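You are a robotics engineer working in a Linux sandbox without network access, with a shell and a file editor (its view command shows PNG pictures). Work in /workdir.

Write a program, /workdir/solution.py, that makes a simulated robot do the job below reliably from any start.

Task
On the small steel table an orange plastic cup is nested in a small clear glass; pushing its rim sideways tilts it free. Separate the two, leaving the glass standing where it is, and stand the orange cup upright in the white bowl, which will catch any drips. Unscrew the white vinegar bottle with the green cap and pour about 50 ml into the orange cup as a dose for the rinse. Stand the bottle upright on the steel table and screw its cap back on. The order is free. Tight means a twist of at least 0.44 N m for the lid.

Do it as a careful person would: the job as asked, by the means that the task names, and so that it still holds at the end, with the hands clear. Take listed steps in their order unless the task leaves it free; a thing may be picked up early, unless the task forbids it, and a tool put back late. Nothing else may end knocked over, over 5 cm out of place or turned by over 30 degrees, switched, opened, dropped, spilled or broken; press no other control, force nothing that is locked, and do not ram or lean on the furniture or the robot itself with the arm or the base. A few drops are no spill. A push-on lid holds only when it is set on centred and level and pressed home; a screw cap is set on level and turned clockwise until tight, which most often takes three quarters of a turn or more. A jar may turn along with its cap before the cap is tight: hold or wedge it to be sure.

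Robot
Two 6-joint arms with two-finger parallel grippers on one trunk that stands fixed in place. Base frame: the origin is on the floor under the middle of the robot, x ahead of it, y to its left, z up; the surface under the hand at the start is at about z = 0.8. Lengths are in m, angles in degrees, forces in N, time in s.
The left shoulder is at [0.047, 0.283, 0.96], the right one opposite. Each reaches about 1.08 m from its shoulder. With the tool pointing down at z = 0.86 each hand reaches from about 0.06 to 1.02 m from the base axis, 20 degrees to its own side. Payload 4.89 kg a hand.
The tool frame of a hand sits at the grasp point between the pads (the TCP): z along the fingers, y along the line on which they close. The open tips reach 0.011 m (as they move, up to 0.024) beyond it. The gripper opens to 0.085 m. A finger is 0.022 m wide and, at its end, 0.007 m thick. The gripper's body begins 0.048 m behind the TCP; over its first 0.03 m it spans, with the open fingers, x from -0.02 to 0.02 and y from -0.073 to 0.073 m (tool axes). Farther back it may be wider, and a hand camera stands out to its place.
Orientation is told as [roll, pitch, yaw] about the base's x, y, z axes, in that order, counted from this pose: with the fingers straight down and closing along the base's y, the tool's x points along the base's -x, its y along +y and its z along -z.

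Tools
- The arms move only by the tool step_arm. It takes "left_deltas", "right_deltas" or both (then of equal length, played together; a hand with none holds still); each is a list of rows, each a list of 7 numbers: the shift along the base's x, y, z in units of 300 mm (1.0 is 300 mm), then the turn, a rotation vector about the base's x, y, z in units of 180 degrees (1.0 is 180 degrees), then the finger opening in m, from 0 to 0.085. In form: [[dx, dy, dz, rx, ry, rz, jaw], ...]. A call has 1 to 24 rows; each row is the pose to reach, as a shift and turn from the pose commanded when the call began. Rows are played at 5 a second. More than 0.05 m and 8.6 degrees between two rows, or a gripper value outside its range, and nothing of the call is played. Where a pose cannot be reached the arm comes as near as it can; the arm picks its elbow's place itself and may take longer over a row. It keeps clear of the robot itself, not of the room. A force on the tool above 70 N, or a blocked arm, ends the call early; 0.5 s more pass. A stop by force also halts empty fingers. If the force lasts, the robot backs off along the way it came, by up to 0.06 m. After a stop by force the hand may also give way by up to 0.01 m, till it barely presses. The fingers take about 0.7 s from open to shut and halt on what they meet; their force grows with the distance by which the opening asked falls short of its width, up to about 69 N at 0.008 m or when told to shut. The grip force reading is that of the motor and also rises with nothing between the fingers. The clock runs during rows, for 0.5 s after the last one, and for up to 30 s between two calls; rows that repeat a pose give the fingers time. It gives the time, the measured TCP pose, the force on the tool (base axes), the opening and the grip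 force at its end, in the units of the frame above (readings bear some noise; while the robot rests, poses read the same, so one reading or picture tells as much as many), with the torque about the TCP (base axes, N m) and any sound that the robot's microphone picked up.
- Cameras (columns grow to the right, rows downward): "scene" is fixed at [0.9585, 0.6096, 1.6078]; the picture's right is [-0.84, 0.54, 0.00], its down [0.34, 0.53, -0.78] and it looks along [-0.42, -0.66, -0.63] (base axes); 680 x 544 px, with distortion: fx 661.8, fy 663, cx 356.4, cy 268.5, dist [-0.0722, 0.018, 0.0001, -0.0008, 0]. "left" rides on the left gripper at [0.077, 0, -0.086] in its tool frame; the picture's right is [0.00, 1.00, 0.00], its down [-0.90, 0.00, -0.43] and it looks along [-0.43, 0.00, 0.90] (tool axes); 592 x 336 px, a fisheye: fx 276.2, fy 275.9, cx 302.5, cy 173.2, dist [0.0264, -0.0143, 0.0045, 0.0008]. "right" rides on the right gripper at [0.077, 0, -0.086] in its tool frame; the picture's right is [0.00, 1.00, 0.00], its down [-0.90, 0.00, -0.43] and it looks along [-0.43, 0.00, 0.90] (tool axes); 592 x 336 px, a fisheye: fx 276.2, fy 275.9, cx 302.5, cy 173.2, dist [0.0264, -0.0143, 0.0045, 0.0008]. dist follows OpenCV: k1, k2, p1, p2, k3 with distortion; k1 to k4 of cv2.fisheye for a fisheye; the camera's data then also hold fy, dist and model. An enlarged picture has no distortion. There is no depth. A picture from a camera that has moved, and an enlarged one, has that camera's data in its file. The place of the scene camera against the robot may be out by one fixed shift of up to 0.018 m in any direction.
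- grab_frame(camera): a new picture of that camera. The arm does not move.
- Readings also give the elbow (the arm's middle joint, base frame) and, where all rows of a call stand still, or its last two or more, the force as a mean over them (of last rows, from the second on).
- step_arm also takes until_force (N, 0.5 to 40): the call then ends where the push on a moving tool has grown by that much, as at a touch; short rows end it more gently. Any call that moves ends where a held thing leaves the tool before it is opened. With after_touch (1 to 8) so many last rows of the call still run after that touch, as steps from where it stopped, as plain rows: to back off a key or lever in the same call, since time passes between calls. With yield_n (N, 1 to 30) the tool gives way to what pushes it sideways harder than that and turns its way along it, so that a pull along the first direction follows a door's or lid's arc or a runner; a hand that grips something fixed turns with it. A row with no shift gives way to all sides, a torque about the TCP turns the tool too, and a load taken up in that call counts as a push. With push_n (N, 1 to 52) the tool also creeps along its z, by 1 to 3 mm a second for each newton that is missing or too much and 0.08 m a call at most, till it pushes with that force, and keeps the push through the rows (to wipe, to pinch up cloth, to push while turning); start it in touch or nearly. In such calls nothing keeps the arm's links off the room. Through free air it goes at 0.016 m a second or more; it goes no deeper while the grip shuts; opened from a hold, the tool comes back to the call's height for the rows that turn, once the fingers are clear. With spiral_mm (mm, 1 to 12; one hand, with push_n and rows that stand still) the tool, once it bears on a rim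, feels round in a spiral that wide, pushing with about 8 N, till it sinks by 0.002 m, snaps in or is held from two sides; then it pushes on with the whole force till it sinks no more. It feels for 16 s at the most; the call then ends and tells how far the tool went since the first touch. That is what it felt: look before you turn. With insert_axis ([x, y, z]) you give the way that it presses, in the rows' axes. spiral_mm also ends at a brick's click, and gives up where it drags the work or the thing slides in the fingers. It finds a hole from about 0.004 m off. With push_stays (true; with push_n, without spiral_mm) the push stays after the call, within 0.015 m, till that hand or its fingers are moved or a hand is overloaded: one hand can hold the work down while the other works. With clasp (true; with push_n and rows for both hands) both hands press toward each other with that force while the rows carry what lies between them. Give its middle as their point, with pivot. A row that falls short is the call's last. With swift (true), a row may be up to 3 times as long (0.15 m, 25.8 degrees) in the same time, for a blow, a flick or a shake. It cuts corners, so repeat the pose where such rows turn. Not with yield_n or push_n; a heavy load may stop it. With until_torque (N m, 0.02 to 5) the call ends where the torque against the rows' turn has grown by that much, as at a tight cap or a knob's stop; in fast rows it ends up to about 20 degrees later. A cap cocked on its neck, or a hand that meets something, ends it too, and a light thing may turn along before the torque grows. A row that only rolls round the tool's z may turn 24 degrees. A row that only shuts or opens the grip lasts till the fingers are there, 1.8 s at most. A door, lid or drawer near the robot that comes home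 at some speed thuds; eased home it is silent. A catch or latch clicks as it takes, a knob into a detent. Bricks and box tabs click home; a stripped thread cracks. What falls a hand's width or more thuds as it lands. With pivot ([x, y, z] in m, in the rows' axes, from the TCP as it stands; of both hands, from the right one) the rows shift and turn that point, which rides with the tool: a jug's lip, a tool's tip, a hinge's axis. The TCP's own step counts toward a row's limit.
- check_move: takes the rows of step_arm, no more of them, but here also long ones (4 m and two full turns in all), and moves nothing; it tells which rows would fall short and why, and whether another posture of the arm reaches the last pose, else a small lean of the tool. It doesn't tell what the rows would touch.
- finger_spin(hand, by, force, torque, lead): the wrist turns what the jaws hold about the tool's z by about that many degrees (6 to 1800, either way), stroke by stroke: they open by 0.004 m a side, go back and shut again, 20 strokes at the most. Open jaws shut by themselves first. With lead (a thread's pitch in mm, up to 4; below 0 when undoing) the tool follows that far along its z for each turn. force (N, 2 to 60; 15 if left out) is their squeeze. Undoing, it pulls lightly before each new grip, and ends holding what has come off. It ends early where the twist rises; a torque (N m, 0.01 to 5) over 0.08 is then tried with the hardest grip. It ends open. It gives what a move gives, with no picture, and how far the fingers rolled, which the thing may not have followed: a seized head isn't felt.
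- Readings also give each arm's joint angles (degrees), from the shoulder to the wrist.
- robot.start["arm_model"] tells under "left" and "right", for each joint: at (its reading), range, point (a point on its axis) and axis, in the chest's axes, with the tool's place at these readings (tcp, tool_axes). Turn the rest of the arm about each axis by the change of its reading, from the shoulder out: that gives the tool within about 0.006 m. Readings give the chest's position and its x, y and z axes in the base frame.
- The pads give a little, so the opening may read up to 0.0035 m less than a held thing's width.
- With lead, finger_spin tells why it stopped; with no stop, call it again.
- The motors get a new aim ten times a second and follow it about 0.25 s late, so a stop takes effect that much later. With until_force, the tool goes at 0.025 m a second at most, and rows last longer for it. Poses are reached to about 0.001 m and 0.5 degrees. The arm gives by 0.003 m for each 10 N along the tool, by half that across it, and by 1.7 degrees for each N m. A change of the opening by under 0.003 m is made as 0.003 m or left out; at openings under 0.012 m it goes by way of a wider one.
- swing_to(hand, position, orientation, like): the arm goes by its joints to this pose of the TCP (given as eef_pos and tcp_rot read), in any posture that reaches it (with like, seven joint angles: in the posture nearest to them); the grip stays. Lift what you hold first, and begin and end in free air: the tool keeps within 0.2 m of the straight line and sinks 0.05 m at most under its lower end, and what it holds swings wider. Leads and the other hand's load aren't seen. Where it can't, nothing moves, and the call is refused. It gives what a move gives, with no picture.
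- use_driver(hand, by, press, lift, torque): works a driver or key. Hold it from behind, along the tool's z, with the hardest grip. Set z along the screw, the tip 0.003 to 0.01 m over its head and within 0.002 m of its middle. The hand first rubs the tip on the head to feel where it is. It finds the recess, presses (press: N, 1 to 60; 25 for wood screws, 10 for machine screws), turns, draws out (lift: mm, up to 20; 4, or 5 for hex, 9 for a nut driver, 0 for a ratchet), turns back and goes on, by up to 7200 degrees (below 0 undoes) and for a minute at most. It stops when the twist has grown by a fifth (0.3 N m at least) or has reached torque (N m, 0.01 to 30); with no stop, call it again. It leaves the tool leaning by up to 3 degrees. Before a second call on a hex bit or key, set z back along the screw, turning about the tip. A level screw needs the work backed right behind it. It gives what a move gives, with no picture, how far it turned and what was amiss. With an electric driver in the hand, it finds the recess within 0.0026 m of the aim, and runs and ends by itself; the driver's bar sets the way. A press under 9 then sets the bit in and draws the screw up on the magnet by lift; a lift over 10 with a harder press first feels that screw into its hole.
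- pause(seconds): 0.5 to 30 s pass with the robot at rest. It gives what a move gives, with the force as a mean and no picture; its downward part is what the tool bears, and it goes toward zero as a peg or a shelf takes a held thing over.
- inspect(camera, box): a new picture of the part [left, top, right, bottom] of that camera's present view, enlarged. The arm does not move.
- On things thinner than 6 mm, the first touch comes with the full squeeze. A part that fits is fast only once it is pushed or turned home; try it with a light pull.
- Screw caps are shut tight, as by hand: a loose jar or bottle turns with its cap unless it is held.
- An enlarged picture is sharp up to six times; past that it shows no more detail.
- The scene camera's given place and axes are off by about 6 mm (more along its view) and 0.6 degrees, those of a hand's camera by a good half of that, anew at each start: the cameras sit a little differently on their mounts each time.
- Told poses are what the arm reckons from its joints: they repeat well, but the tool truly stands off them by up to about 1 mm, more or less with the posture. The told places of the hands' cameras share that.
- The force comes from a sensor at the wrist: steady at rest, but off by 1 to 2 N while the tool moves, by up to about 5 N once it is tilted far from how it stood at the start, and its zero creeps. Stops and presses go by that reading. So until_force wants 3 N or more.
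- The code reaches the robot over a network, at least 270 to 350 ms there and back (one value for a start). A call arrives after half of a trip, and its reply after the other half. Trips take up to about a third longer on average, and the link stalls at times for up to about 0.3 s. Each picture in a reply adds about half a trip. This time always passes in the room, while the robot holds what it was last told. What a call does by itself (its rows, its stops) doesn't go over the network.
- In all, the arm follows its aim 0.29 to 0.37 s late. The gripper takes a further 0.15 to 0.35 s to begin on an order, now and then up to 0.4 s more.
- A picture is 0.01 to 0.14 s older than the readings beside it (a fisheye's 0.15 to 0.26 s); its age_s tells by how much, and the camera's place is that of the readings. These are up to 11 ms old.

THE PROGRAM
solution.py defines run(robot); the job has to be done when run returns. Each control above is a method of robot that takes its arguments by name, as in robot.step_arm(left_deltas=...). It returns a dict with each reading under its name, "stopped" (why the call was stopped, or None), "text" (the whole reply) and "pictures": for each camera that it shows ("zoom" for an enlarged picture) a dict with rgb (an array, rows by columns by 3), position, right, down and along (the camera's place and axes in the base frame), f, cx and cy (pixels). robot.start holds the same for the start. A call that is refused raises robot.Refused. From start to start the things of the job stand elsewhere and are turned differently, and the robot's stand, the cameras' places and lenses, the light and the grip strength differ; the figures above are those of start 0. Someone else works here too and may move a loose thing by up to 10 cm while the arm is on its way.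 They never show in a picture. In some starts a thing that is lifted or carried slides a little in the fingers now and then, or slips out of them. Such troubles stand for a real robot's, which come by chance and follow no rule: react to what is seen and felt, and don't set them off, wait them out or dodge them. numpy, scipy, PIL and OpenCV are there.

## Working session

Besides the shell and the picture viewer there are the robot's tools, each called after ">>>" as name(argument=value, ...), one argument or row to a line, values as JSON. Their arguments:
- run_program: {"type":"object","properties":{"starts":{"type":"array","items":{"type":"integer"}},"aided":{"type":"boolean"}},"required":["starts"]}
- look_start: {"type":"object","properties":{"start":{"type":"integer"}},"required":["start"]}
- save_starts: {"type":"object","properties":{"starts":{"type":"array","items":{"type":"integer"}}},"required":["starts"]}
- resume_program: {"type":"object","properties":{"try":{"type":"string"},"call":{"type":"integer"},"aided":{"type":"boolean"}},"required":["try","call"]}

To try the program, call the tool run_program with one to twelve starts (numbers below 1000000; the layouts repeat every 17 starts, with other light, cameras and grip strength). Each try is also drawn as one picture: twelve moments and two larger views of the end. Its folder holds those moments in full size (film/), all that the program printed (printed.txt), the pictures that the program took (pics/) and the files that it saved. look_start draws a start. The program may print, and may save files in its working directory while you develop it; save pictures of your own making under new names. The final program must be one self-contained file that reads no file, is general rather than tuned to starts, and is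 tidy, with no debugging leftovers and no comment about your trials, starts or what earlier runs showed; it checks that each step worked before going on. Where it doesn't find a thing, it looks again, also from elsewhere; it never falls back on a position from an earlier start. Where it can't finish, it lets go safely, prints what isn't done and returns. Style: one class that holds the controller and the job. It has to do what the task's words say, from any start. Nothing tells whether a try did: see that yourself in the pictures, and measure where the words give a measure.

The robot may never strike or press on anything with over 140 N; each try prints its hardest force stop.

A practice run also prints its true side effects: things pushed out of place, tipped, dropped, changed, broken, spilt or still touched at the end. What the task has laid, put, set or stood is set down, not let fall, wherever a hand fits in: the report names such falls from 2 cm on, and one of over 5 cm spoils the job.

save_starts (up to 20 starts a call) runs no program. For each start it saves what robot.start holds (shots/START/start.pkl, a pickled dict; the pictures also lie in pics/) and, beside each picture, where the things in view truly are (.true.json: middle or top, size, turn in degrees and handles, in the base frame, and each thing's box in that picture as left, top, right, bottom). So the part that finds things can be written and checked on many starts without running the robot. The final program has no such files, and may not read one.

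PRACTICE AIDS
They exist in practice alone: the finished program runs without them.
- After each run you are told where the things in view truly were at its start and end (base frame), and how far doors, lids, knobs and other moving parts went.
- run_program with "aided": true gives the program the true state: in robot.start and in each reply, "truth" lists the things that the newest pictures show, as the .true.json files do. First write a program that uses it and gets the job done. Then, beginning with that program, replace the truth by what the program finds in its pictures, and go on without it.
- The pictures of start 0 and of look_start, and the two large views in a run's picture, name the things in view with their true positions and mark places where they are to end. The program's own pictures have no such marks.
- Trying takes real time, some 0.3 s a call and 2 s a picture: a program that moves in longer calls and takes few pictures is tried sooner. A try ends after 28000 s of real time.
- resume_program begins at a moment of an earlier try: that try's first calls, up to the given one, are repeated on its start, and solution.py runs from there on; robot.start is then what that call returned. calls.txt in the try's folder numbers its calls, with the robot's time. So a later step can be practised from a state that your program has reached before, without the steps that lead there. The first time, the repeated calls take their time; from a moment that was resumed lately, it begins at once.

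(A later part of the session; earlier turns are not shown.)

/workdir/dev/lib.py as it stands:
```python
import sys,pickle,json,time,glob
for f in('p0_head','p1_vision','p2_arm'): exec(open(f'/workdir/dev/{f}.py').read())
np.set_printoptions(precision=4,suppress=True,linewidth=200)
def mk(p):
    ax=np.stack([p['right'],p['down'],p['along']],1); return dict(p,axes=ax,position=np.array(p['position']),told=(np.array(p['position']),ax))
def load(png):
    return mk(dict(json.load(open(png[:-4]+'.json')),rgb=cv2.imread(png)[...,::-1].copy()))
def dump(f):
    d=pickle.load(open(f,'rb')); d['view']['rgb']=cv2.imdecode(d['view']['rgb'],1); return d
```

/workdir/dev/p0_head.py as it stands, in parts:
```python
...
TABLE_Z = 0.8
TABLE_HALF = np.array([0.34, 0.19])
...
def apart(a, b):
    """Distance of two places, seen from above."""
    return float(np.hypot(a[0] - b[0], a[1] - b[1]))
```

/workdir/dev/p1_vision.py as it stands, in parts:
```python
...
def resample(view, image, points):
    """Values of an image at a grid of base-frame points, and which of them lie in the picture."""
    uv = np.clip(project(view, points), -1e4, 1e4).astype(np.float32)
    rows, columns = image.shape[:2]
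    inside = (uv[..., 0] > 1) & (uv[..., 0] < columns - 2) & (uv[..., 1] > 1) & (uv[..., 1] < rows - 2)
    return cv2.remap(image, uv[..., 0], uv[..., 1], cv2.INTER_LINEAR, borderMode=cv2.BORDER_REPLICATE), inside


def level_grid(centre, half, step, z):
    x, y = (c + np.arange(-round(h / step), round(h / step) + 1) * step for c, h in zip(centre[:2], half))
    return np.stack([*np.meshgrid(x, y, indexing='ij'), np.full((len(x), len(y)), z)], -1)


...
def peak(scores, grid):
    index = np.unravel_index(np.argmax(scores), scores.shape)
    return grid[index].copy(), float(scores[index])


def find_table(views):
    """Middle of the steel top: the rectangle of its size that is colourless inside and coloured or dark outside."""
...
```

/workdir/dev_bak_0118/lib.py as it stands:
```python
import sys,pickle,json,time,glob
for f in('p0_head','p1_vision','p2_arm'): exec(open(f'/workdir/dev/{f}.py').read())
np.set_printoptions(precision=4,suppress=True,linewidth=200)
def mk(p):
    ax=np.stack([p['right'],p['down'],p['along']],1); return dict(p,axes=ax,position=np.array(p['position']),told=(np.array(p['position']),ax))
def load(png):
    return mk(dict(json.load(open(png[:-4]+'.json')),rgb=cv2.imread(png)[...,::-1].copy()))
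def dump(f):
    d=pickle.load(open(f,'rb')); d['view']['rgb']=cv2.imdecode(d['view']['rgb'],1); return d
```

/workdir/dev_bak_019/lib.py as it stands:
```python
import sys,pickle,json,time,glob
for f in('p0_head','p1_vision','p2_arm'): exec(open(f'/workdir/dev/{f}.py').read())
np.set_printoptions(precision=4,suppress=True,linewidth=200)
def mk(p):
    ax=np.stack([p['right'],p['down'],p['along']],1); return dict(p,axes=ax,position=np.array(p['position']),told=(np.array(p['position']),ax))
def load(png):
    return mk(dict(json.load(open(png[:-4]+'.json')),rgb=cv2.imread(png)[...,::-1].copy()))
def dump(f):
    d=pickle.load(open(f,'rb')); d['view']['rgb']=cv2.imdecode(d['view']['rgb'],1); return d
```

```bash
cd /workdir; ls shots shots/0 shots/0/pics; cat dev/mock.py; cat mk.sh build.sh sub.py
```

```text
shots:
0
1
10
1000
1001
1002
1003
1004
1005
1006
1007
1008
1009
1010
1011
1012
1013
1014
1015
1016
1017
1018
11
12
13
14
15
16
2
3
4
5
6
7
8
9
917344

shots/0:
pics
start.pkl

shots/0/pics:
000_left.json
000_left.png
000_left.true.json
000_right.json
000_right.png
000_right.true.json
000_scene.json
000_scene.png
000_scene.true.json
# kinematic mock: true places instead of pictures
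import sys,pickle,json,time,traceback
for f in('p0_head','p1_vision','p2_arm'): exec(open(f'/workdir/dev/{f}.py').read())
exec(open('/workdir/dev/p3_ctl.py').read()+open('/workdir/dev/p4_job.py').read())
np.set_printoptions(precision=3,suppress=True,linewidth=200)
def layout(S):
    st=pickle.load(open(f'/workdir/shots/{S}/start.pkl','rb')); T={}
    for c in('scene','left','right'):
        for t in json.load(open(f'/workdir/shots/{S}/pics/000_{c}.true.json'))['things']: T.setdefault(t['name'],np.array(t.get('centre',t.get('top',[0,0,0])),float))
    P=dict(bottle=at_height(T['cleaning vinegar bottle'],CAP_Z),cup=at_height(T['dosing cup'],NESTED_RIM_Z),bowl=at_height(T['breakfast bowl'],BOWL_RIM[0]))
    if 'breakfast cup' in T: P['mug']=at_height(T['breakfast cup'],MUG_RIM[0])
    return st,T['ware table'],P
class Bot:
    class Refused(Exception): pass
    def __init__(s,st):
        s.start=st; s.r={k:v for k,v in st.items() if k!='pictures'}; s.rows=0; s.calls=0; s.cmd={}; s.job=None; s.mingap={}
        for h in HANDS: s.cmd[h]=(np.array(st[h+'_eef_pos']),Rotation.from_euler('xyz',st[h+'_tcp_rot'],degrees=True).as_matrix()@TOOL_DOWN)
    def put(s,h,p,R,wrist=None):
        w=wrist or (1 if s.r[h+'_joint angles'][5]>0 else -1); q=arm_joints(h,p,R,w)
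        if not np.isfinite(q).all() or (q<JOINT_LOW-5).any() or (q>JOINT_HIGH+5).any(): raise Exception(f'mock: {h} out of range {q} at {p}')
        s.cmd[h]=(p,R); s.r=dict(s.r); s.r[h+'_eef_pos']=list(p); s.r[h+'_tcp_rot']=list(Rotation.from_matrix(R@TOOL_DOWN).as_euler('xyz',degrees=True)); s.r[h+'_joint angles']=list(np.insert(q,2,0))
    def done(s,dt,**k):
        s.calls+=1; s.r=dict(s.r,time=s.r['time']+dt+0.85,stopped=None,text=''); s.r.update(k); return s.r
    def step_arm(s,left_deltas=None,right_deltas=None,**k):
        h='left' if left_deltas else 'right'; rows=np.array(left_deltas or right_deltas); assert 0<len(rows)<=24; p0,R0=s.cmd[h]; prev=np.zeros(7)
        for r in rows:
            assert np.linalg.norm(r[:3]-prev[:3])*0.3<=0.05,'row too long'
            assert np.degrees((Rotation.from_rotvec(r[3:6]*np.pi)*Rotation.from_rotvec(prev[3:6]*np.pi).inv()).magnitude())<=8.6,'turn too big'
            prev=r; s.put(h,p0+r[:3]*0.3,Rotation.from_rotvec(r[3:6]*np.pi).as_matrix()@R0)
        j=rows[-1,6]; s.r[h+'_width']={0.057:0.061,0.054:0.0635}.get(round(j,4),0.0347 if j<0.034 else j); s.rows+=len(rows)
        return s.done(len(rows)*0.2)
    def pause(s,seconds): return s.done(seconds)
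    def swing_to(s,hand,position,orientation,like):
        s.put(hand,np.array(position),Rotation.from_euler('xyz',orientation,degrees=True).as_matrix()@TOOL_DOWN,1 if like[5]>0 else -1); return s.done(4)
    def finger_spin(s,hand,by,**k):
        s.r[hand+'_width']=0.0347 if by<0 else 0.052; return s.done(20,text='come off torque asked',**{'fingers rolled':260})
class Mock(VinegarDose):
    def __init__(s,bot,tab,P): super().__init__(bot); s.P=P; s.tab=tab; s.vol=0; s.log=[]
    def picture(s,camera,middle=None,radius=None): s.robot.done(0); return s.camera_at(camera)
    def sight(s,view,name,within=None):
        if name=='cap': return dict(place=s.place['cap'],free=s.place['cap'],score=1,view=view)
        if name not in s.P: return None
        p=s.P[name] if name!='cup' or 'glass' not in s.place else at_height(s.P['bowl'],STOOD_RIM_Z)
        if name=='bottle' and s.cap!='on': p=at_height(p,0.985)
        if within and apart(p,s.place[name])>within: return None
        return dict(place=p,free=p,score=1,view=view)
    def seen_in_hand(s,hand,name,mark): return mark
    def feel(s,hand,p,force=6,speed=0.02):
        if force==7 or (force==4 and speed==0.012): s.line(hand,s.aim[hand][0]-0.015*UP); return True
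        if speed==0.008: s.line(hand,p+0.008*UP); return True
        return super().feel(hand,p,force,speed)
    def glass_stayed(s,lift): return True
    def gauge(s):
        s.vol=min(52,s.vol+max(0,s.tilt-95)*3); s.poured=s.vol; s.call('pause',seconds=0)
    def plan_cup(s):
        r=super().plan_cup(); s.log.append(f'cup:{r[0][0]} lean {np.degrees(np.arccos(-r[1][2,2])):.0f}'); return r
    def plan_bottle(s,place):
        t=time.time(); r=super().plan_bottle(place)
        s.log.append(f'w{r[0]} az {np.degrees(np.arctan2(r[1][1,2],r[1][0,2])):.0f} dip {-np.degrees(np.arcsin(r[1][2,2])):.0f} ({time.time()-t:.1f}s)' if r else 'none')
        return r
    def follow(s,hand,path,**k):
        L=np.linalg.norm(np.diff(path[0],axis=0),axis=1).sum(); D=np.linalg.norm(path[0][0]-path[0][-1])
        if L>D+0.45: s.log.append(f'LONG {hand[0]} {s.holding[hand]} {L:.2f}/{D:.2f}')
        return super().follow(hand,path,**k)
    def better_place(s):
        r=super().better_place(); s.goal=r; s.log.append(f'MOVE {r[:2]}'); return r
    def set_down(s,hand,opening):
        if s.holding[hand]=='bottle' and opening==0.056: s.P['bottle']=at_height(s.goal,CAP_Z)
        super().set_down(hand,opening)
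    def attempt(s,step,*a):
        step(*a); return True
    def lay_cap(s):
        super().lay_cap(); s.log.append(f"cap {s.place['cap'][:2]-s.place['bottle'][:2]}")
    def bring_bottle(s):
        v=super().bring_bottle(); u=s.tipping[1]; s.log.append(f'room {s.path_gap(HOLDER,s.tip_path(TILTS),s.wrist(HOLDER),ignore=("bottle","cup","bowl","table","other arm")):.3f} inset {s.inset(s.held_place(HOLDER)):.3f} to {s.tipping[0]} az {np.degrees(np.arctan2(u[1,2],u[0,2])):.0f}'); return v
def trial(S,seed=None,verbose=False):
    st,tab,P=layout(S); global find_table; find_table=lambda v:tab
    what=''
    if seed is not None:
        g=np.random.default_rng(seed); R=dict(bottle=0.033,cup=0.036,bowl=0.064,mug=0.05)
        while True:
            n=['bottle','cup','bowl'][g.integers(3)]; p=P[n]+heading(g.uniform(0,360))*g.uniform(0.05,0.1)
            if (np.abs(p-tab)[:2]<TABLE_HALF-R[n]).all() and all(apart(p,P[m])>R[n]+R[m]+0.02 for m in P if m!=n): break
        P[n]=p; what=n
    bot=Bot(st); m=Mock(bot,tab,P); t=time.time(); res='ok'
    try: m.work()
    except Exception as e:
        res='FAIL '+str(e)[:90]+' @ '+'>'.join(f.name for f in traceback.extract_tb(e.__traceback__)[3:6])
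        if verbose: traceback.print_exc()
    print(S,seed,what,'B',P['bottle'][:2],'W',P['bowl'][:2],'C',P['cup'][:2],res,'|',' '.join(m.log),f'| t {bot.r["time"]:.0f} calls {bot.calls} cpu {time.time()-t:.0f}',flush=True)
    return res=='ok'
if __name__=='__main__':
    a=sys.argv[1:]
    if a[0]=='r':
        print(sum(trial(k%17,k) for k in range(int(a[1]),int(a[2]))))
    elif a[0]=='v': trial(int(a[1])%17,int(a[1]) if len(a)>2 else None,True)
    else:
        for S in a: trial(int(S))
(OMP_NUM_THREADS=1 python3 dev/mock.py 0 1 2 3 4 5 6 7 8 > /tmp/m1.txt 2>&1 &  OMP_NUM_THREADS=1 python3 dev/mock.py 9 10 11 12 13 14 15 16 > /tmp/m2.txt 2>&1; wait); cat /tmp/m1.txt /tmp/m2.txt | grep -v "^The orange" | sed 's/None.*\] ok/ok/' | cut -c1-170
#!/bin/bash
cd /workdir; cat dev/p0_head.py dev/p1_vision.py dev/p2_arm.py dev/p3_ctl.py dev/p4_job.py "$@" > solution.py; python3 -c "import ast;ast.parse(open('solution.py').read())"; wc -l solution.py
def sub(f,a,b):
    f='/workdir/dev/'+f; s=open(f).read(); assert s.count(a)==1,(f,s.count(a),a); open(f,'w').write(s.replace(a,b))
def cut(f,start,end,b):
    f='/workdir/dev/'+f; s=open(f).read(); i=s.index(start); j=s.index(end,i+1) if end else len(s); open(f,'w').write(s[:i]+b+s[j:])
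```

>>> save_starts(
  starts=[1019,1020,1021,1022,1023,1024,1025,1026,1027,1028,1029,1030,1031,1032,1033,1034,1035,1036,1037,1038],
)

```text
shots/1019: start.pkl, pics/000_scene.true.json, pics/000_right.true.json, pics/000_left.true.json
shots/1020: start.pkl, pics/000_scene.true.json, pics/000_right.true.json, pics/000_left.true.json
shots/1021: start.pkl, pics/000_scene.true.json, pics/000_right.true.json, pics/000_left.true.json
shots/1022: start.pkl, pics/000_scene.true.json, pics/000_right.true.json, pics/000_left.true.json
shots/1023: start.pkl, pics/000_scene.true.json, pics/000_right.true.json, pics/000_left.true.json
shots/1024: start.pkl, pics/000_scene.true.json, pics/000_right.true.json, pics/000_left.true.json
shots/1025: start.pkl, pics/000_scene.true.json, pics/000_right.true.json, pics/000_left.true.json
shots/1026: start.pkl, pics/000_scene.true.json, pics/000_right.true.json, pics/000_left.true.json
shots/1027: start.pkl, pics/000_scene.true.json, pics/000_right.true.json, pics/000_left.true.json
shots/1028: start.pkl, pics/000_scene.true.json, pics/000_right.true.json, pics/000_left.true.json
shots/1029: start.pkl, pics/000_scene.true.json, pics/000_right.true.json, pics/000_left.true.json
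shots/1030: start.pkl, pics/000_scene.true.json, pics/000_right.true.json, pics/000_left.true.json
shots/1031: start.pkl, pics/000_scene.true.json, pics/000_right.true.json, pics/000_left.true.json
shots/1032: start.pkl, pics/000_scene.true.json, pics/000_right.true.json, pics/000_left.true.json
shots/1033: start.pkl, pics/000_scene.true.json, pics/000_right.true.json, pics/000_left.true.json
shots/1034: start.pkl, pics/000_scene.true.json, pics/000_right.true.json, pics/000_left.true.json
shots/1035: start.pkl, pics/000_scene.true.json, pics/000_right.true.json, pics/000_left.true.json
shots/1036: start.pkl, pics/000_scene.true.json, pics/000_right.true.json, pics/000_left.true.json
shots/1037: start.pkl, pics/000_scene.true.json, pics/000_right.true.json, pics/000_left.true.json
shots/1038: start.pkl, pics/000_scene.true.json, pics/000_right.true.json, pics/000_left.true.json
```

>>> save_starts(
  starts=[1039,1040,1041,1042,1043,1044,1045,1046,1047,1048,1049,1050,1051,1052,1053,1054,1055,1056,1057,1058],
)

```text
shots/1039: start.pkl, pics/000_scene.true.json, pics/000_right.true.json, pics/000_left.true.json
shots/1040: start.pkl, pics/000_scene.true.json, pics/000_right.true.json, pics/000_left.true.json
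shots/1041: start.pkl, pics/000_scene.true.json, pics/000_right.true.json, pics/000_left.true.json
shots/1042: start.pkl, pics/000_scene.true.json, pics/000_right.true.json, pics/000_left.true.json
shots/1043: start.pkl, pics/000_scene.true.json, pics/000_right.true.json, pics/000_left.true.json
shots/1044: start.pkl, pics/000_scene.true.json, pics/000_right.true.json, pics/000_left.true.json
shots/1045: start.pkl, pics/000_scene.true.json, pics/000_right.true.json, pics/000_left.true.json
shots/1046: start.pkl, pics/000_scene.true.json, pics/000_right.true.json, pics/000_left.true.json
shots/1047: start.pkl, pics/000_scene.true.json, pics/000_right.true.json, pics/000_left.true.json
shots/1048: start.pkl, pics/000_scene.true.json, pics/000_right.true.json, pics/000_left.true.json
shots/1049: start.pkl, pics/000_scene.true.json, pics/000_right.true.json, pics/000_left.true.json
shots/1050: start.pkl, pics/000_scene.true.json, pics/000_right.true.json, pics/000_left.true.json
shots/1051: start.pkl, pics/000_scene.true.json, pics/000_right.true.json, pics/000_left.true.json
shots/1052: start.pkl, pics/000_scene.true.json, pics/000_right.true.json, pics/000_left.true.json
shots/1053: start.pkl, pics/000_scene.true.json, pics/000_right.true.json, pics/000_left.true.json
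shots/1054: start.pkl, pics/000_scene.true.json, pics/000_right.true.json, pics/000_left.true.json
shots/1055: start.pkl, pics/000_scene.true.json, pics/000_right.true.json, pics/000_left.true.json
shots/1056: start.pkl, pics/000_scene.true.json, pics/000_right.true.json, pics/000_left.true.json
shots/1057: start.pkl, pics/000_scene.true.json, pics/000_right.true.json, pics/000_left.true.json
shots/1058: start.pkl, pics/000_scene.true.json, pics/000_right.true.json, pics/000_left.true.json
```

>>> save_starts(
  starts=[1059,1060,1061,1062,1063,1064,1065,1066,1067,1068,1069,1070,1071,1072,1073,1074,1075,1076,1077,1078],
)

```text
shots/1059: start.pkl, pics/000_scene.true.json, pics/000_right.true.json, pics/000_left.true.json
shots/1060: start.pkl, pics/000_scene.true.json, pics/000_right.true.json, pics/000_left.true.json
shots/1061: start.pkl, pics/000_scene.true.json, pics/000_right.true.json, pics/000_left.true.json
shots/1062: start.pkl, pics/000_scene.true.json, pics/000_right.true.json, pics/000_left.true.json
shots/1063: start.pkl, pics/000_scene.true.json, pics/000_right.true.json, pics/000_left.true.json
shots/1064: start.pkl, pics/000_scene.true.json, pics/000_right.true.json, pics/000_left.true.json
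shots/1065: start.pkl, pics/000_scene.true.json, pics/000_right.true.json, pics/000_left.true.json
shots/1066: start.pkl, pics/000_scene.true.json, pics/000_right.true.json, pics/000_left.true.json
shots/1067: start.pkl, pics/000_scene.true.json, pics/000_right.true.json, pics/000_left.true.json
shots/1068: start.pkl, pics/000_scene.true.json, pics/000_right.true.json, pics/000_left.true.json
shots/1069: start.pkl, pics/000_scene.true.json, pics/000_right.true.json, pics/000_left.true.json
shots/1070: start.pkl, pics/000_scene.true.json, pics/000_right.true.json, pics/000_left.true.json
shots/1071: start.pkl, pics/000_scene.true.json, pics/000_right.true.json, pics/000_left.true.json
shots/1072: start.pkl, pics/000_scene.true.json, pics/000_right.true.json, pics/000_left.true.json
shots/1073: start.pkl, pics/000_scene.true.json, pics/000_right.true.json, pics/000_left.true.json
shots/1074: start.pkl, pics/000_scene.true.json, pics/000_right.true.json, pics/000_left.true.json
shots/1075: start.pkl, pics/000_scene.true.json, pics/000_right.true.json, pics/000_left.true.json
shots/1076: start.pkl, pics/000_scene.true.json, pics/000_right.true.json, pics/000_left.true.json
shots/1077: start.pkl, pics/000_scene.true.json, pics/000_right.true.json, pics/000_left.true.json
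shots/1078: start.pkl, pics/000_scene.true.json, pics/000_right.true.json, pics/000_left.true.json
```

>>> save_starts(
  starts=[1079,1080,1081,1082,1083,1084,1085,1086,1087,1088,1089,1090,1091,1092,1093,1094,1095,1096,1097,1098],
)

```text
shots/1079: start.pkl, pics/000_scene.true.json, pics/000_right.true.json, pics/000_left.true.json
shots/1080: start.pkl, pics/000_scene.true.json, pics/000_right.true.json, pics/000_left.true.json
shots/1081: start.pkl, pics/000_scene.true.json, pics/000_right.true.json, pics/000_left.true.json
shots/1082: start.pkl, pics/000_scene.true.json, pics/000_right.true.json, pics/000_left.true.json
shots/1083: start.pkl, pics/000_scene.true.json, pics/000_right.true.json, pics/000_left.true.json
shots/1084: start.pkl, pics/000_scene.true.json, pics/000_right.true.json, pics/000_left.true.json
shots/1085: start.pkl, pics/000_scene.true.json, pics/000_right.true.json, pics/000_left.true.json
shots/1086: start.pkl, pics/000_scene.true.json, pics/000_right.true.json, pics/000_left.true.json
shots/1087: start.pkl, pics/000_scene.true.json, pics/000_right.true.json, pics/000_left.true.json
shots/1088: start.pkl, pics/000_scene.true.json, pics/000_right.true.json, pics/000_left.true.json
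shots/1089: start.pkl, pics/000_scene.true.json, pics/000_right.true.json, pics/000_left.true.json
shots/1090: start.pkl, pics/000_scene.true.json, pics/000_right.true.json, pics/000_left.true.json
shots/1091: start.pkl, pics/000_scene.true.json, pics/000_right.true.json, pics/000_left.true.json
shots/1092: start.pkl, pics/000_scene.true.json, pics/000_right.true.json, pics/000_left.true.json
shots/1093: start.pkl, pics/000_scene.true.json, pics/000_right.true.json, pics/000_left.true.json
shots/1094: start.pkl, pics/000_scene.true.json, pics/000_right.true.json, pics/000_left.true.json
shots/1095: start.pkl, pics/000_scene.true.json, pics/000_right.true.json, pics/000_left.true.json
shots/1096: start.pkl, pics/000_scene.true.json, pics/000_right.true.json, pics/000_left.true.json
shots/1097: start.pkl, pics/000_scene.true.json, pics/000_right.true.json, pics/000_left.true.json
shots/1098: start.pkl, pics/000_scene.true.json, pics/000_right.true.json, pics/000_left.true.json
```

>>> save_starts(
  starts=[1099,1100,1101,1102,1103,1104,1105,1106,1107,1108,1109,1110,1111,1112,1113,1114,1115,1116,1117,1118],
)

```text
shots/1099: start.pkl, pics/000_scene.true.json, pics/000_right.true.json, pics/000_left.true.json
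shots/1100: start.pkl, pics/000_scene.true.json, pics/000_right.true.json, pics/000_left.true.json
shots/1101: start.pkl, pics/000_scene.true.json, pics/000_right.true.json, pics/000_left.true.json
shots/1102: start.pkl, pics/000_scene.true.json, pics/000_right.true.json, pics/000_left.true.json
shots/1103: start.pkl, pics/000_scene.true.json, pics/000_right.true.json, pics/000_left.true.json
shots/1104: start.pkl, pics/000_scene.true.json, pics/000_right.true.json, pics/000_left.true.json
shots/1105: start.pkl, pics/000_scene.true.json, pics/000_right.true.json, pics/000_left.true.json
shots/1106: start.pkl, pics/000_scene.true.json, pics/000_right.true.json, pics/000_left.true.json
shots/1107: start.pkl, pics/000_scene.true.json, pics/000_right.true.json, pics/000_left.true.json
shots/1108: start.pkl, pics/000_scene.true.json, pics/000_right.true.json, pics/000_left.true.json
shots/1109: start.pkl, pics/000_scene.true.json, pics/000_right.true.json, pics/000_left.true.json
shots/1110: start.pkl, pics/000_scene.true.json, pics/000_right.true.json, pics/000_left.true.json
shots/1111: start.pkl, pics/000_scene.true.json, pics/000_right.true.json, pics/000_left.true.json
shots/1112: start.pkl, pics/000_scene.true.json, pics/000_right.true.json, pics/000_left.true.json
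shots/1113: start.pkl, pics/000_scene.true.json, pics/000_right.true.json, pics/000_left.true.json
shots/1114: start.pkl, pics/000_scene.true.json, pics/000_right.true.json, pics/000_left.true.json
shots/1115: start.pkl, pics/000_scene.true.json, pics/000_right.true.json, pics/000_left.true.json
shots/1116: start.pkl, pics/000_scene.true.json, pics/000_right.true.json, pics/000_left.true.json
shots/1117: start.pkl, pics/000_scene.true.json, pics/000_right.true.json, pics/000_left.true.json
shots/1118: start.pkl, pics/000_scene.true.json, pics/000_right.true.json, pics/000_left.true.json
```

>>> save_starts(
  starts=[1119,1120,1121,1122,1123,1124,1125,1126,1127,1128,1129,1130,1131,1132,1133,1134,1135,1136,1137,1138],
)

```text
shots/1119: start.pkl, pics/000_scene.true.json, pics/000_right.true.json, pics/000_left.true.json
shots/1120: start.pkl, pics/000_scene.true.json, pics/000_right.true.json, pics/000_left.true.json
shots/1121: start.pkl, pics/000_scene.true.json, pics/000_right.true.json, pics/000_left.true.json
shots/1122: start.pkl, pics/000_scene.true.json, pics/000_right.true.json, pics/000_left.true.json
shots/1123: start.pkl, pics/000_scene.true.json, pics/000_right.true.json, pics/000_left.true.json
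shots/1124: start.pkl, pics/000_scene.true.json, pics/000_right.true.json, pics/000_left.true.json
shots/1125: start.pkl, pics/000_scene.true.json, pics/000_right.true.json, pics/000_left.true.json
shots/1126: start.pkl, pics/000_scene.true.json, pics/000_right.true.json, pics/000_left.true.json
shots/1127: start.pkl, pics/000_scene.true.json, pics/000_right.true.json, pics/000_left.true.json
shots/1128: start.pkl, pics/000_scene.true.json, pics/000_right.true.json, pics/000_left.true.json
shots/1129: start.pkl, pics/000_scene.true.json, pics/000_right.true.json, pics/000_left.true.json
shots/1130: start.pkl, pics/000_scene.true.json, pics/000_right.true.json, pics/000_left.true.json
shots/1131: start.pkl, pics/000_scene.true.json, pics/000_right.true.json, pics/000_left.true.json
shots/1132: start.pkl, pics/000_scene.true.json, pics/000_right.true.json, pics/000_left.true.json
shots/1133: start.pkl, pics/000_scene.true.json, pics/000_right.true.json, pics/000_left.true.json
shots/1134: start.pkl, pics/000_scene.true.json, pics/000_right.true.json, pics/000_left.true.json
shots/1135: start.pkl, pics/000_scene.true.json, pics/000_right.true.json, pics/000_left.true.json
shots/1136: start.pkl, pics/000_scene.true.json, pics/000_right.true.json, pics/000_left.true.json
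shots/1137: start.pkl, pics/000_scene.true.json, pics/000_right.true.json, pics/000_left.true.json
shots/1138: start.pkl, pics/000_scene.true.json, pics/000_right.true.json, pics/000_left.true.json
```

```bash
cd /workdir && cat > dev/f2.py <<'EOF'
exec(open('/workdir/dev/lib.py').read())
import os
def shot(S):
    st=pickle.load(open(f'/workdir/shots/{S}/start.pkl','rb')); T={}
    for c in('scene','left','right'):
        for t in json.load(open(f'/workdir/shots/{S}/pics/000_{c}.true.json'))['things']: T.setdefault(t['name'],t)
    return st,T,[mk(st['pictures'][c]) for c in('scene','left','right')]
def where(t): return np.array(t.get('centre',t.get('top',[0,0,0])),float)
ALL=sorted(int(s) for s in os.listdir('/workdir/shots'))
if __name__=='__main__':
  tabs=[]
  for S in ALL:
    st,T,V=shot(S); tab=where(T['ware table']); tabs.append((S%17,*tab[:2]))
    e=[apart(find_table(v),tab) for v in (V,V[:1],V[1:2],V[2:],V[1:])]
    if max(e[0],e[4])>0.02: print(S,S%17,tab[:2],np.round(e,3))
  tabs=np.array(tabs)
  for L in range(17): print(L,tabs[tabs[:,0]==L][:,1:].min(0),tabs[tabs[:,0]==L][:,1:].max(0))
  print(T['ware table'])
EOF
python3 dev/f2.py
```

```text
0 0 [0.6  0.03] [0.014 0.005 0.045 0.011 0.021]
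1 1 [0.6  0.08] [0.018 0.035 0.028 0.011 0.022]
2 2 [ 0.6  -0.02] [0.022 0.014 0.025 0.027 0.025]
5 5 [ 0.65 -0.02] [0.02  0.015 0.011 0.045 0.021]
7 7 [0.6  0.03] [0.018 0.021 0.018 0.413 0.025]
9 9 [ 0.65 -0.02] [0.011 0.018 0.011 0.021 0.021]
10 10 [0.65 0.03] [0.011 0.025 0.022 0.015 0.021]
11 11 [ 0.6  -0.02] [0.022 0.018 0.029 0.029 0.027]
13 13 [0.65 0.03] [0.016 0.045 0.021 0.032 0.025]
14 14 [0.6  0.03] [0.027 0.027 0.025 0.045 0.027]
16 16 [0.65 0.03] [0.021 0.036 0.025 0.032 0.021]
1001 15 [0.65 0.08] [0.018 0.014 0.025 0.018 0.021]
1005 2 [ 0.6  -0.02] [0.014 0.018 0.018 0.492 0.021]
1006 3 [ 0.65 -0.02] [0.021 0.43  0.018 0.025 0.011]
1007 4 [0.6  0.08] [0.021 0.025 0.092 0.01  0.018]
1008 5 [ 0.65 -0.02] [0.028 0.021 0.028 0.036 0.032]
1010 7 [0.6  0.03] [0.022 0.022 0.018 0.462 0.022]
1012 9 [ 0.65 -0.02] [0.021 0.032 0.021 0.018 0.021]
1014 11 [ 0.6  -0.02] [0.022 0.022 0.029 0.018 0.018]
1017 14 [0.6  0.03] [0.016 0.005 0.022 0.039 0.025]Traceback (most recent call last):
  File "/workdir/dev/f2.py", line 13, in <module>
    st,T,V=shot(S); tab=where(T['ware table']); tabs.append((S%17,*tab[:2]))
                              ~^^^^^^^^^^^^^^
KeyError: 'ware table'
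```

```bash
cd /workdir && python3 - <<'EOF'
s=open('dev/f2.py').read()
s=s.replace("""    return st,T,[""","""    if 'ware table' not in T: T['ware table']=shot(S%17)[1]['ware table']
    return st,T,[""").replace("if max(e[0],e[4])>0.02","if max(e[0],e[4])>0.035")
open('dev/f2.py','w').write(s)
EOF
python3 dev/f2.py
```

```text
1031 11 [ 0.6  -0.02] [0.011 0.047 0.04  0.457 0.05 ]
1054 0 [0.6  0.03] [0.035 0.04  0.028 0.021 0.021]
1073 2 [ 0.6  -0.02] [0.027 0.011 0.122 0.029 0.035]
1107 2 [ 0.6  -0.02] [0.096 0.028 0.111 0.158 0.099]
917344 7 [0.6  0.03] [0.38  0.385 0.018 0.029 0.025]
0 [0.6  0.03] [0.6  0.03]
1 [0.6  0.08] [0.6  0.08]
2 [ 0.6  -0.02] [ 0.6  -0.02]
3 [ 0.65 -0.02] [ 0.65 -0.02]
4 [0.6  0.08] [0.6  0.08]
5 [ 0.65 -0.02] [ 0.65 -0.02]
6 [0.65 0.08] [0.65 0.08]
7 [0.6  0.03] [0.6  0.03]
8 [ 0.65 -0.02] [ 0.65 -0.02]
9 [ 0.65 -0.02] [ 0.65 -0.02]
10 [0.65 0.03] [0.65 0.03]
11 [ 0.6  -0.02] [ 0.6  -0.02]
12 [0.65 0.03] [0.65 0.03]
13 [0.65 0.03] [0.65 0.03]
14 [0.6  0.03] [0.6  0.03]
15 [0.65 0.08] [0.65 0.08]
16 [0.65 0.03] [0.65 0.03]
{'name': 'ware table', 'top': [0.6, 0.03, 0.8], 'size': [0.38, 0.68], 'yaw': 90.0}
```

```bash
cd /workdir && cat > dev/f3.py <<'EOF'
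__name__='x'
exec(open('/workdir/dev/f2.py').read())
rows=[]
for S in map(int,sys.argv[1:]):
    st,T,V=shot(S); tab=where(T['ware table'])
    grid=level_grid((0.6,0),(0.65,0.6),0.005,TABLE_Z); r=[]
    for v in V:
        rgb,inside=resample(v,v['rgb'],grid); im=(rgb*inside[...,None])[...,::-1].astype(np.uint8).copy()
        a=((tab[:2]-TABLE_HALF-grid[0,0,:2])/0.005).astype(int); b=((tab[:2]+TABLE_HALF-grid[0,0,:2])/0.005).astype(int)
        for x in(a[0],b[0]):
            for y in(a[1],b[1]): cv2.circle(im,(int(y),int(x)),2,(0,0,255),-1)
        r.append(im[::-1,::-1])
    r.append(cv2.resize(V[0]['rgb'][...,::-1],(326,261)))
    rows.append(np.hstack(r))
cv2.imwrite('/workdir/m.png',np.vstack(rows))
EOF
python3 dev/f3.py 917344 1107 1031 1006
```

```text
(no output)
```

View /workdir/m.png

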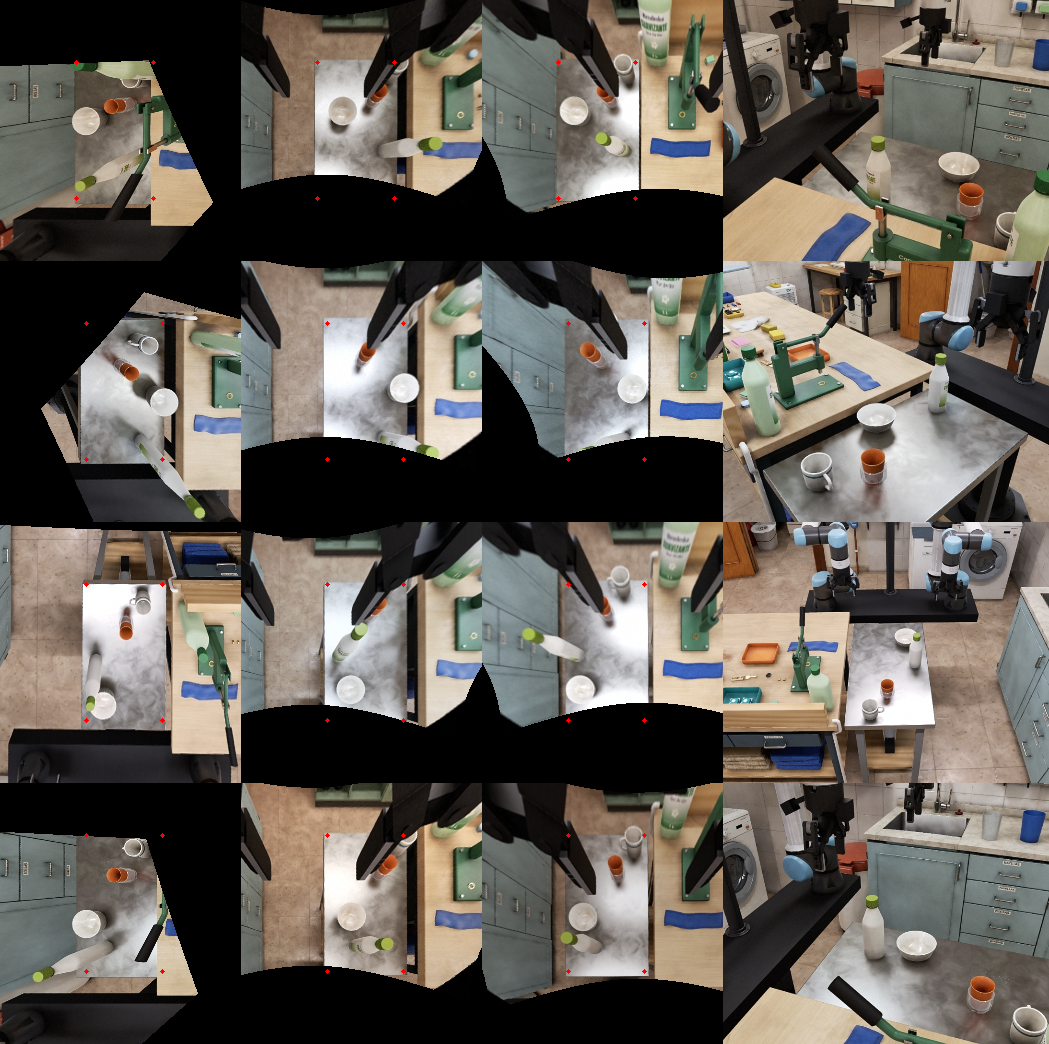

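```bash
cd /workdir && cat > dev/f4.py <<'EOF'
__name__='x'
exec(open('/workdir/dev/f2.py').read())
C=[];P=[];Q=[]
for S in ALL:
    st,T,V=shot(S); tab=where(T['ware table'])
    for k,v in enumerate(V):
        g=level_grid(tab,TABLE_HALF-0.03,0.005,TABLE_Z); rgb,ins=resample(v,v['rgb'].astype(np.float32),g)
        m=ins&(rgb.max(-1)>60)&(rgb.max(-1)<235)
        if m.sum()<200: continue
        l=np.log(rgb[m]+4); c=np.stack([l[:,0]-l[:,2],l[:,1]-(l[:,0]+l[:,2])/2],1); med=np.median(c,0)
        C.append((S,k,*med,*np.median(np.abs(c-med),0)))
        g=level_grid(tab,(0.45,0.3),0.002,TABLE_Z); rgb,ins=resample(v,v['rgb'].astype(np.float32),g)
        l=np.log(rgb+4); ok=(np.hypot(l[...,0]-l[...,2]-med[0],2*(l[...,1]-(l[...,0]+l[...,2])/2-med[1]))<0.12)&(rgb.max(-1)>50)
        P.append((ok*ins,ins))
C=np.array(C)
for k in range(3): print(k,np.percentile(C[C[:,1]==k][:,2:],[0,2,25,50,75,98,100],axis=0).T.round(3))
A=sum(p[0] for p in P)/np.maximum(sum(p[1] for p in P),1)
print('x',[(round(g[i,0,0]-tab[0],3),round(A[i,100:200].mean(),2)) for i in [*range(30,60,2),*range(390,420,2)]])
print('y',[(round(g[0,j,1]-tab[1],3),round(A[130:320,j].mean(),2)) for j in [*range(34,64,2),*range(238,268,2)]])
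EOF
python3 dev/f4.py | sed 's/np.float64//g'
```

```text
0 [[-0.066 -0.04   0.022  0.062  0.098  0.163  0.228]
 [-0.033 -0.022 -0.008 -0.001  0.006  0.019  0.029]
 [ 0.005  0.009  0.023  0.032  0.039  0.058  0.065]
 [ 0.002  0.003  0.004  0.005  0.006  0.008  0.011]]
1 [[-0.172 -0.065  0.029  0.064  0.1    0.168  0.21 ]
 [-0.033 -0.018 -0.006  0.     0.007  0.022  0.04 ]
 [ 0.007  0.011  0.028  0.034  0.04   0.054  0.064]
 [ 0.003  0.003  0.004  0.005  0.005  0.007  0.008]]
2 [[-0.108 -0.062  0.018  0.064  0.11   0.212  0.306]
 [-0.041 -0.025 -0.01  -0.002  0.003  0.019  0.027]
 [ 0.007  0.01   0.028  0.037  0.046  0.065  0.074]
 [ 0.003  0.003  0.004  0.005  0.006  0.008  0.008]]
x [((-0.39), (0.11)), ((-0.386), (0.14)), ((-0.382), (0.19)), ((-0.378), (0.23)), ((-0.374), (0.27)), ((-0.37), (0.32)), ((-0.366), (0.42)), ((-0.362), (0.55)), ((-0.358), (0.72)), ((-0.354), (0.86)), ((-0.35), (0.91)), ((-0.346), (0.94)), ((-0.342), (0.94)), ((-0.338), (0.94)), ((-0.334), (0.94)), ((0.33), (0.81)), ((0.334), (0.81)), ((0.338), (0.81)), ((0.342), (0.78)), ((0.346), (0.72)), ((0.35), (0.62)), ((0.354), (0.49)), ((0.358), (0.34)), ((0.362), (0.23)), ((0.366), (0.16)), ((0.37), (0.13)), ((0.374), (0.11)), ((0.378), (0.09)), ((0.382), (0.08)), ((0.386), (0.07))]
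y [((-0.232), (0.05)), ((-0.228), (0.06)), ((-0.224), (0.07)), ((-0.22), (0.1)), ((-0.216), (0.15)), ((-0.212), (0.28)), ((-0.208), (0.52)), ((-0.204), (0.62)), ((-0.2), (0.65)), ((-0.196), (0.69)), ((-0.192), (0.7)), ((-0.188), (0.72)), ((-0.184), (0.74)), ((-0.18), (0.76)), ((-0.176), (0.78)), ((0.176), (0.91)), ((0.18), (0.91)), ((0.184), (0.92)), ((0.188), (0.92)), ((0.192), (0.91)), ((0.196), (0.88)), ((0.2), (0.81)), ((0.204), (0.7)), ((0.208), (0.5)), ((0.212), (0.27)), ((0.216), (0.17)), ((0.22), (0.13)), ((0.224), (0.1)), ((0.228), (0.09)), ((0.232), (0.08))]
```

```bash
cd /workdir && cat > dev/f5.py <<'EOF'
__name__='x'
exec(open('/workdir/dev/f2.py').read())
def table_scores(views):
    step = 0.005
    grid = level_grid((0.6, 0.0), (0.65, 0.6), step, TABLE_Z)
    outside = (np.abs(level_grid((0, 0), TABLE_HALF + 0.06, step, 0)[..., :2]) - TABLE_HALF - 0.02).max(-1)
    kernel = np.where(outside > 0, -1.0, np.where(outside > -0.04, 1.0, 0.2)).astype(np.float32)
    kernel/=np.abs(kernel).sum()
    scores = 0.0
    for view in views:
        rgb, inside = resample(view, cv2.GaussianBlur(view['rgb'],(0,0),0.8).astype(np.float32), grid)
        red, green, blue = np.moveaxis(np.log(rgb + 4), -1, 0)
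        each=[]
        for cast in np.linspace(-0.15, 0.3, 10):
            colour = np.hypot(red - blue - cast, 2 * green - red - blue)
            steel = np.where(rgb.min(-1) > 235, 1, np.where(rgb.max(-1) > 50, np.clip((W - colour) / 0.05, -1, 1), -0.3))
            each.append(cv2.filter2D((inside * steel).astype(np.float32), -1, kernel, borderType=cv2.BORDER_CONSTANT))
        scores = scores + np.max(each,0)
    return scores,grid
W=float(sys.argv[1])
R=[]
for S in ALL:
    st,T,V=shot(S); tab=where(T['ware table'])
    parts=[table_scores([v]) for v in V]; grid=parts[0][1]; r=[]
    for use in((0,1,2),(0,),(1,2),(0,1),(0,2)):
        sc=sum(parts[k][0] for k in use); p,s=peak(sc,grid); rival=(sc*(np.linalg.norm(grid-tab,axis=-1)>0.12)).max()
        r+=[apart(p,tab),rival/s]
    R.append(r)
    if r[0]>0.02 or r[1]>0.8: print(S,S%17,np.round(r,3))
print(np.percentile(R,[50,90,98,100],axis=0).round(3))
EOF
(OMP_NUM_THREADS=1 python3 dev/f5.py 0.12 > /tmp/a.txt & OMP_NUM_THREADS=1 python3 dev/f5.py 0.16 > /tmp/b.txt; wait); cat /tmp/a.txt /tmp/b.txt
```

```text
13 13 [0.025 0.732 0.028 0.71  0.005 0.765 0.028 0.716 0.028 0.738]
1022 2 [0.02  0.728 0.022 0.739 0.011 0.787 0.022 0.718 0.021 0.745]
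[[0.007 0.675 0.015 0.658 0.005 0.692 0.011 0.664 0.01  0.682]
 [0.015 0.74  0.028 0.764 0.011 0.785 0.021 0.723 0.018 0.74 ]
 [0.016 0.769 0.043 0.865 0.015 0.852 0.028 0.766 0.025 0.815]
 [0.025 0.786 0.116 1.    0.016 0.92  0.034 0.854 0.03  0.851]]
1054 0 [0.025 0.706 0.028 0.64  0.005 0.742 0.025 0.656 0.025 0.717]
1072 1 [0.021 0.762 0.021 0.767 0.005 0.765 0.021 0.759 0.021 0.768]
1107 2 [0.005 0.818 0.01  0.742 0.01  0.889 0.011 0.778 0.01  0.753]
[[0.005 0.679 0.014 0.672 0.005 0.693 0.011 0.675 0.01  0.682]
 [0.015 0.748 0.028 0.77  0.01  0.786 0.021 0.74  0.02  0.749]
 [0.018 0.787 0.036 0.904 0.011 0.854 0.025 0.79  0.025 0.81 ]
 [0.025 0.818 0.071 0.987 0.016 0.93  0.03  0.834 0.03  0.85 ]]
```

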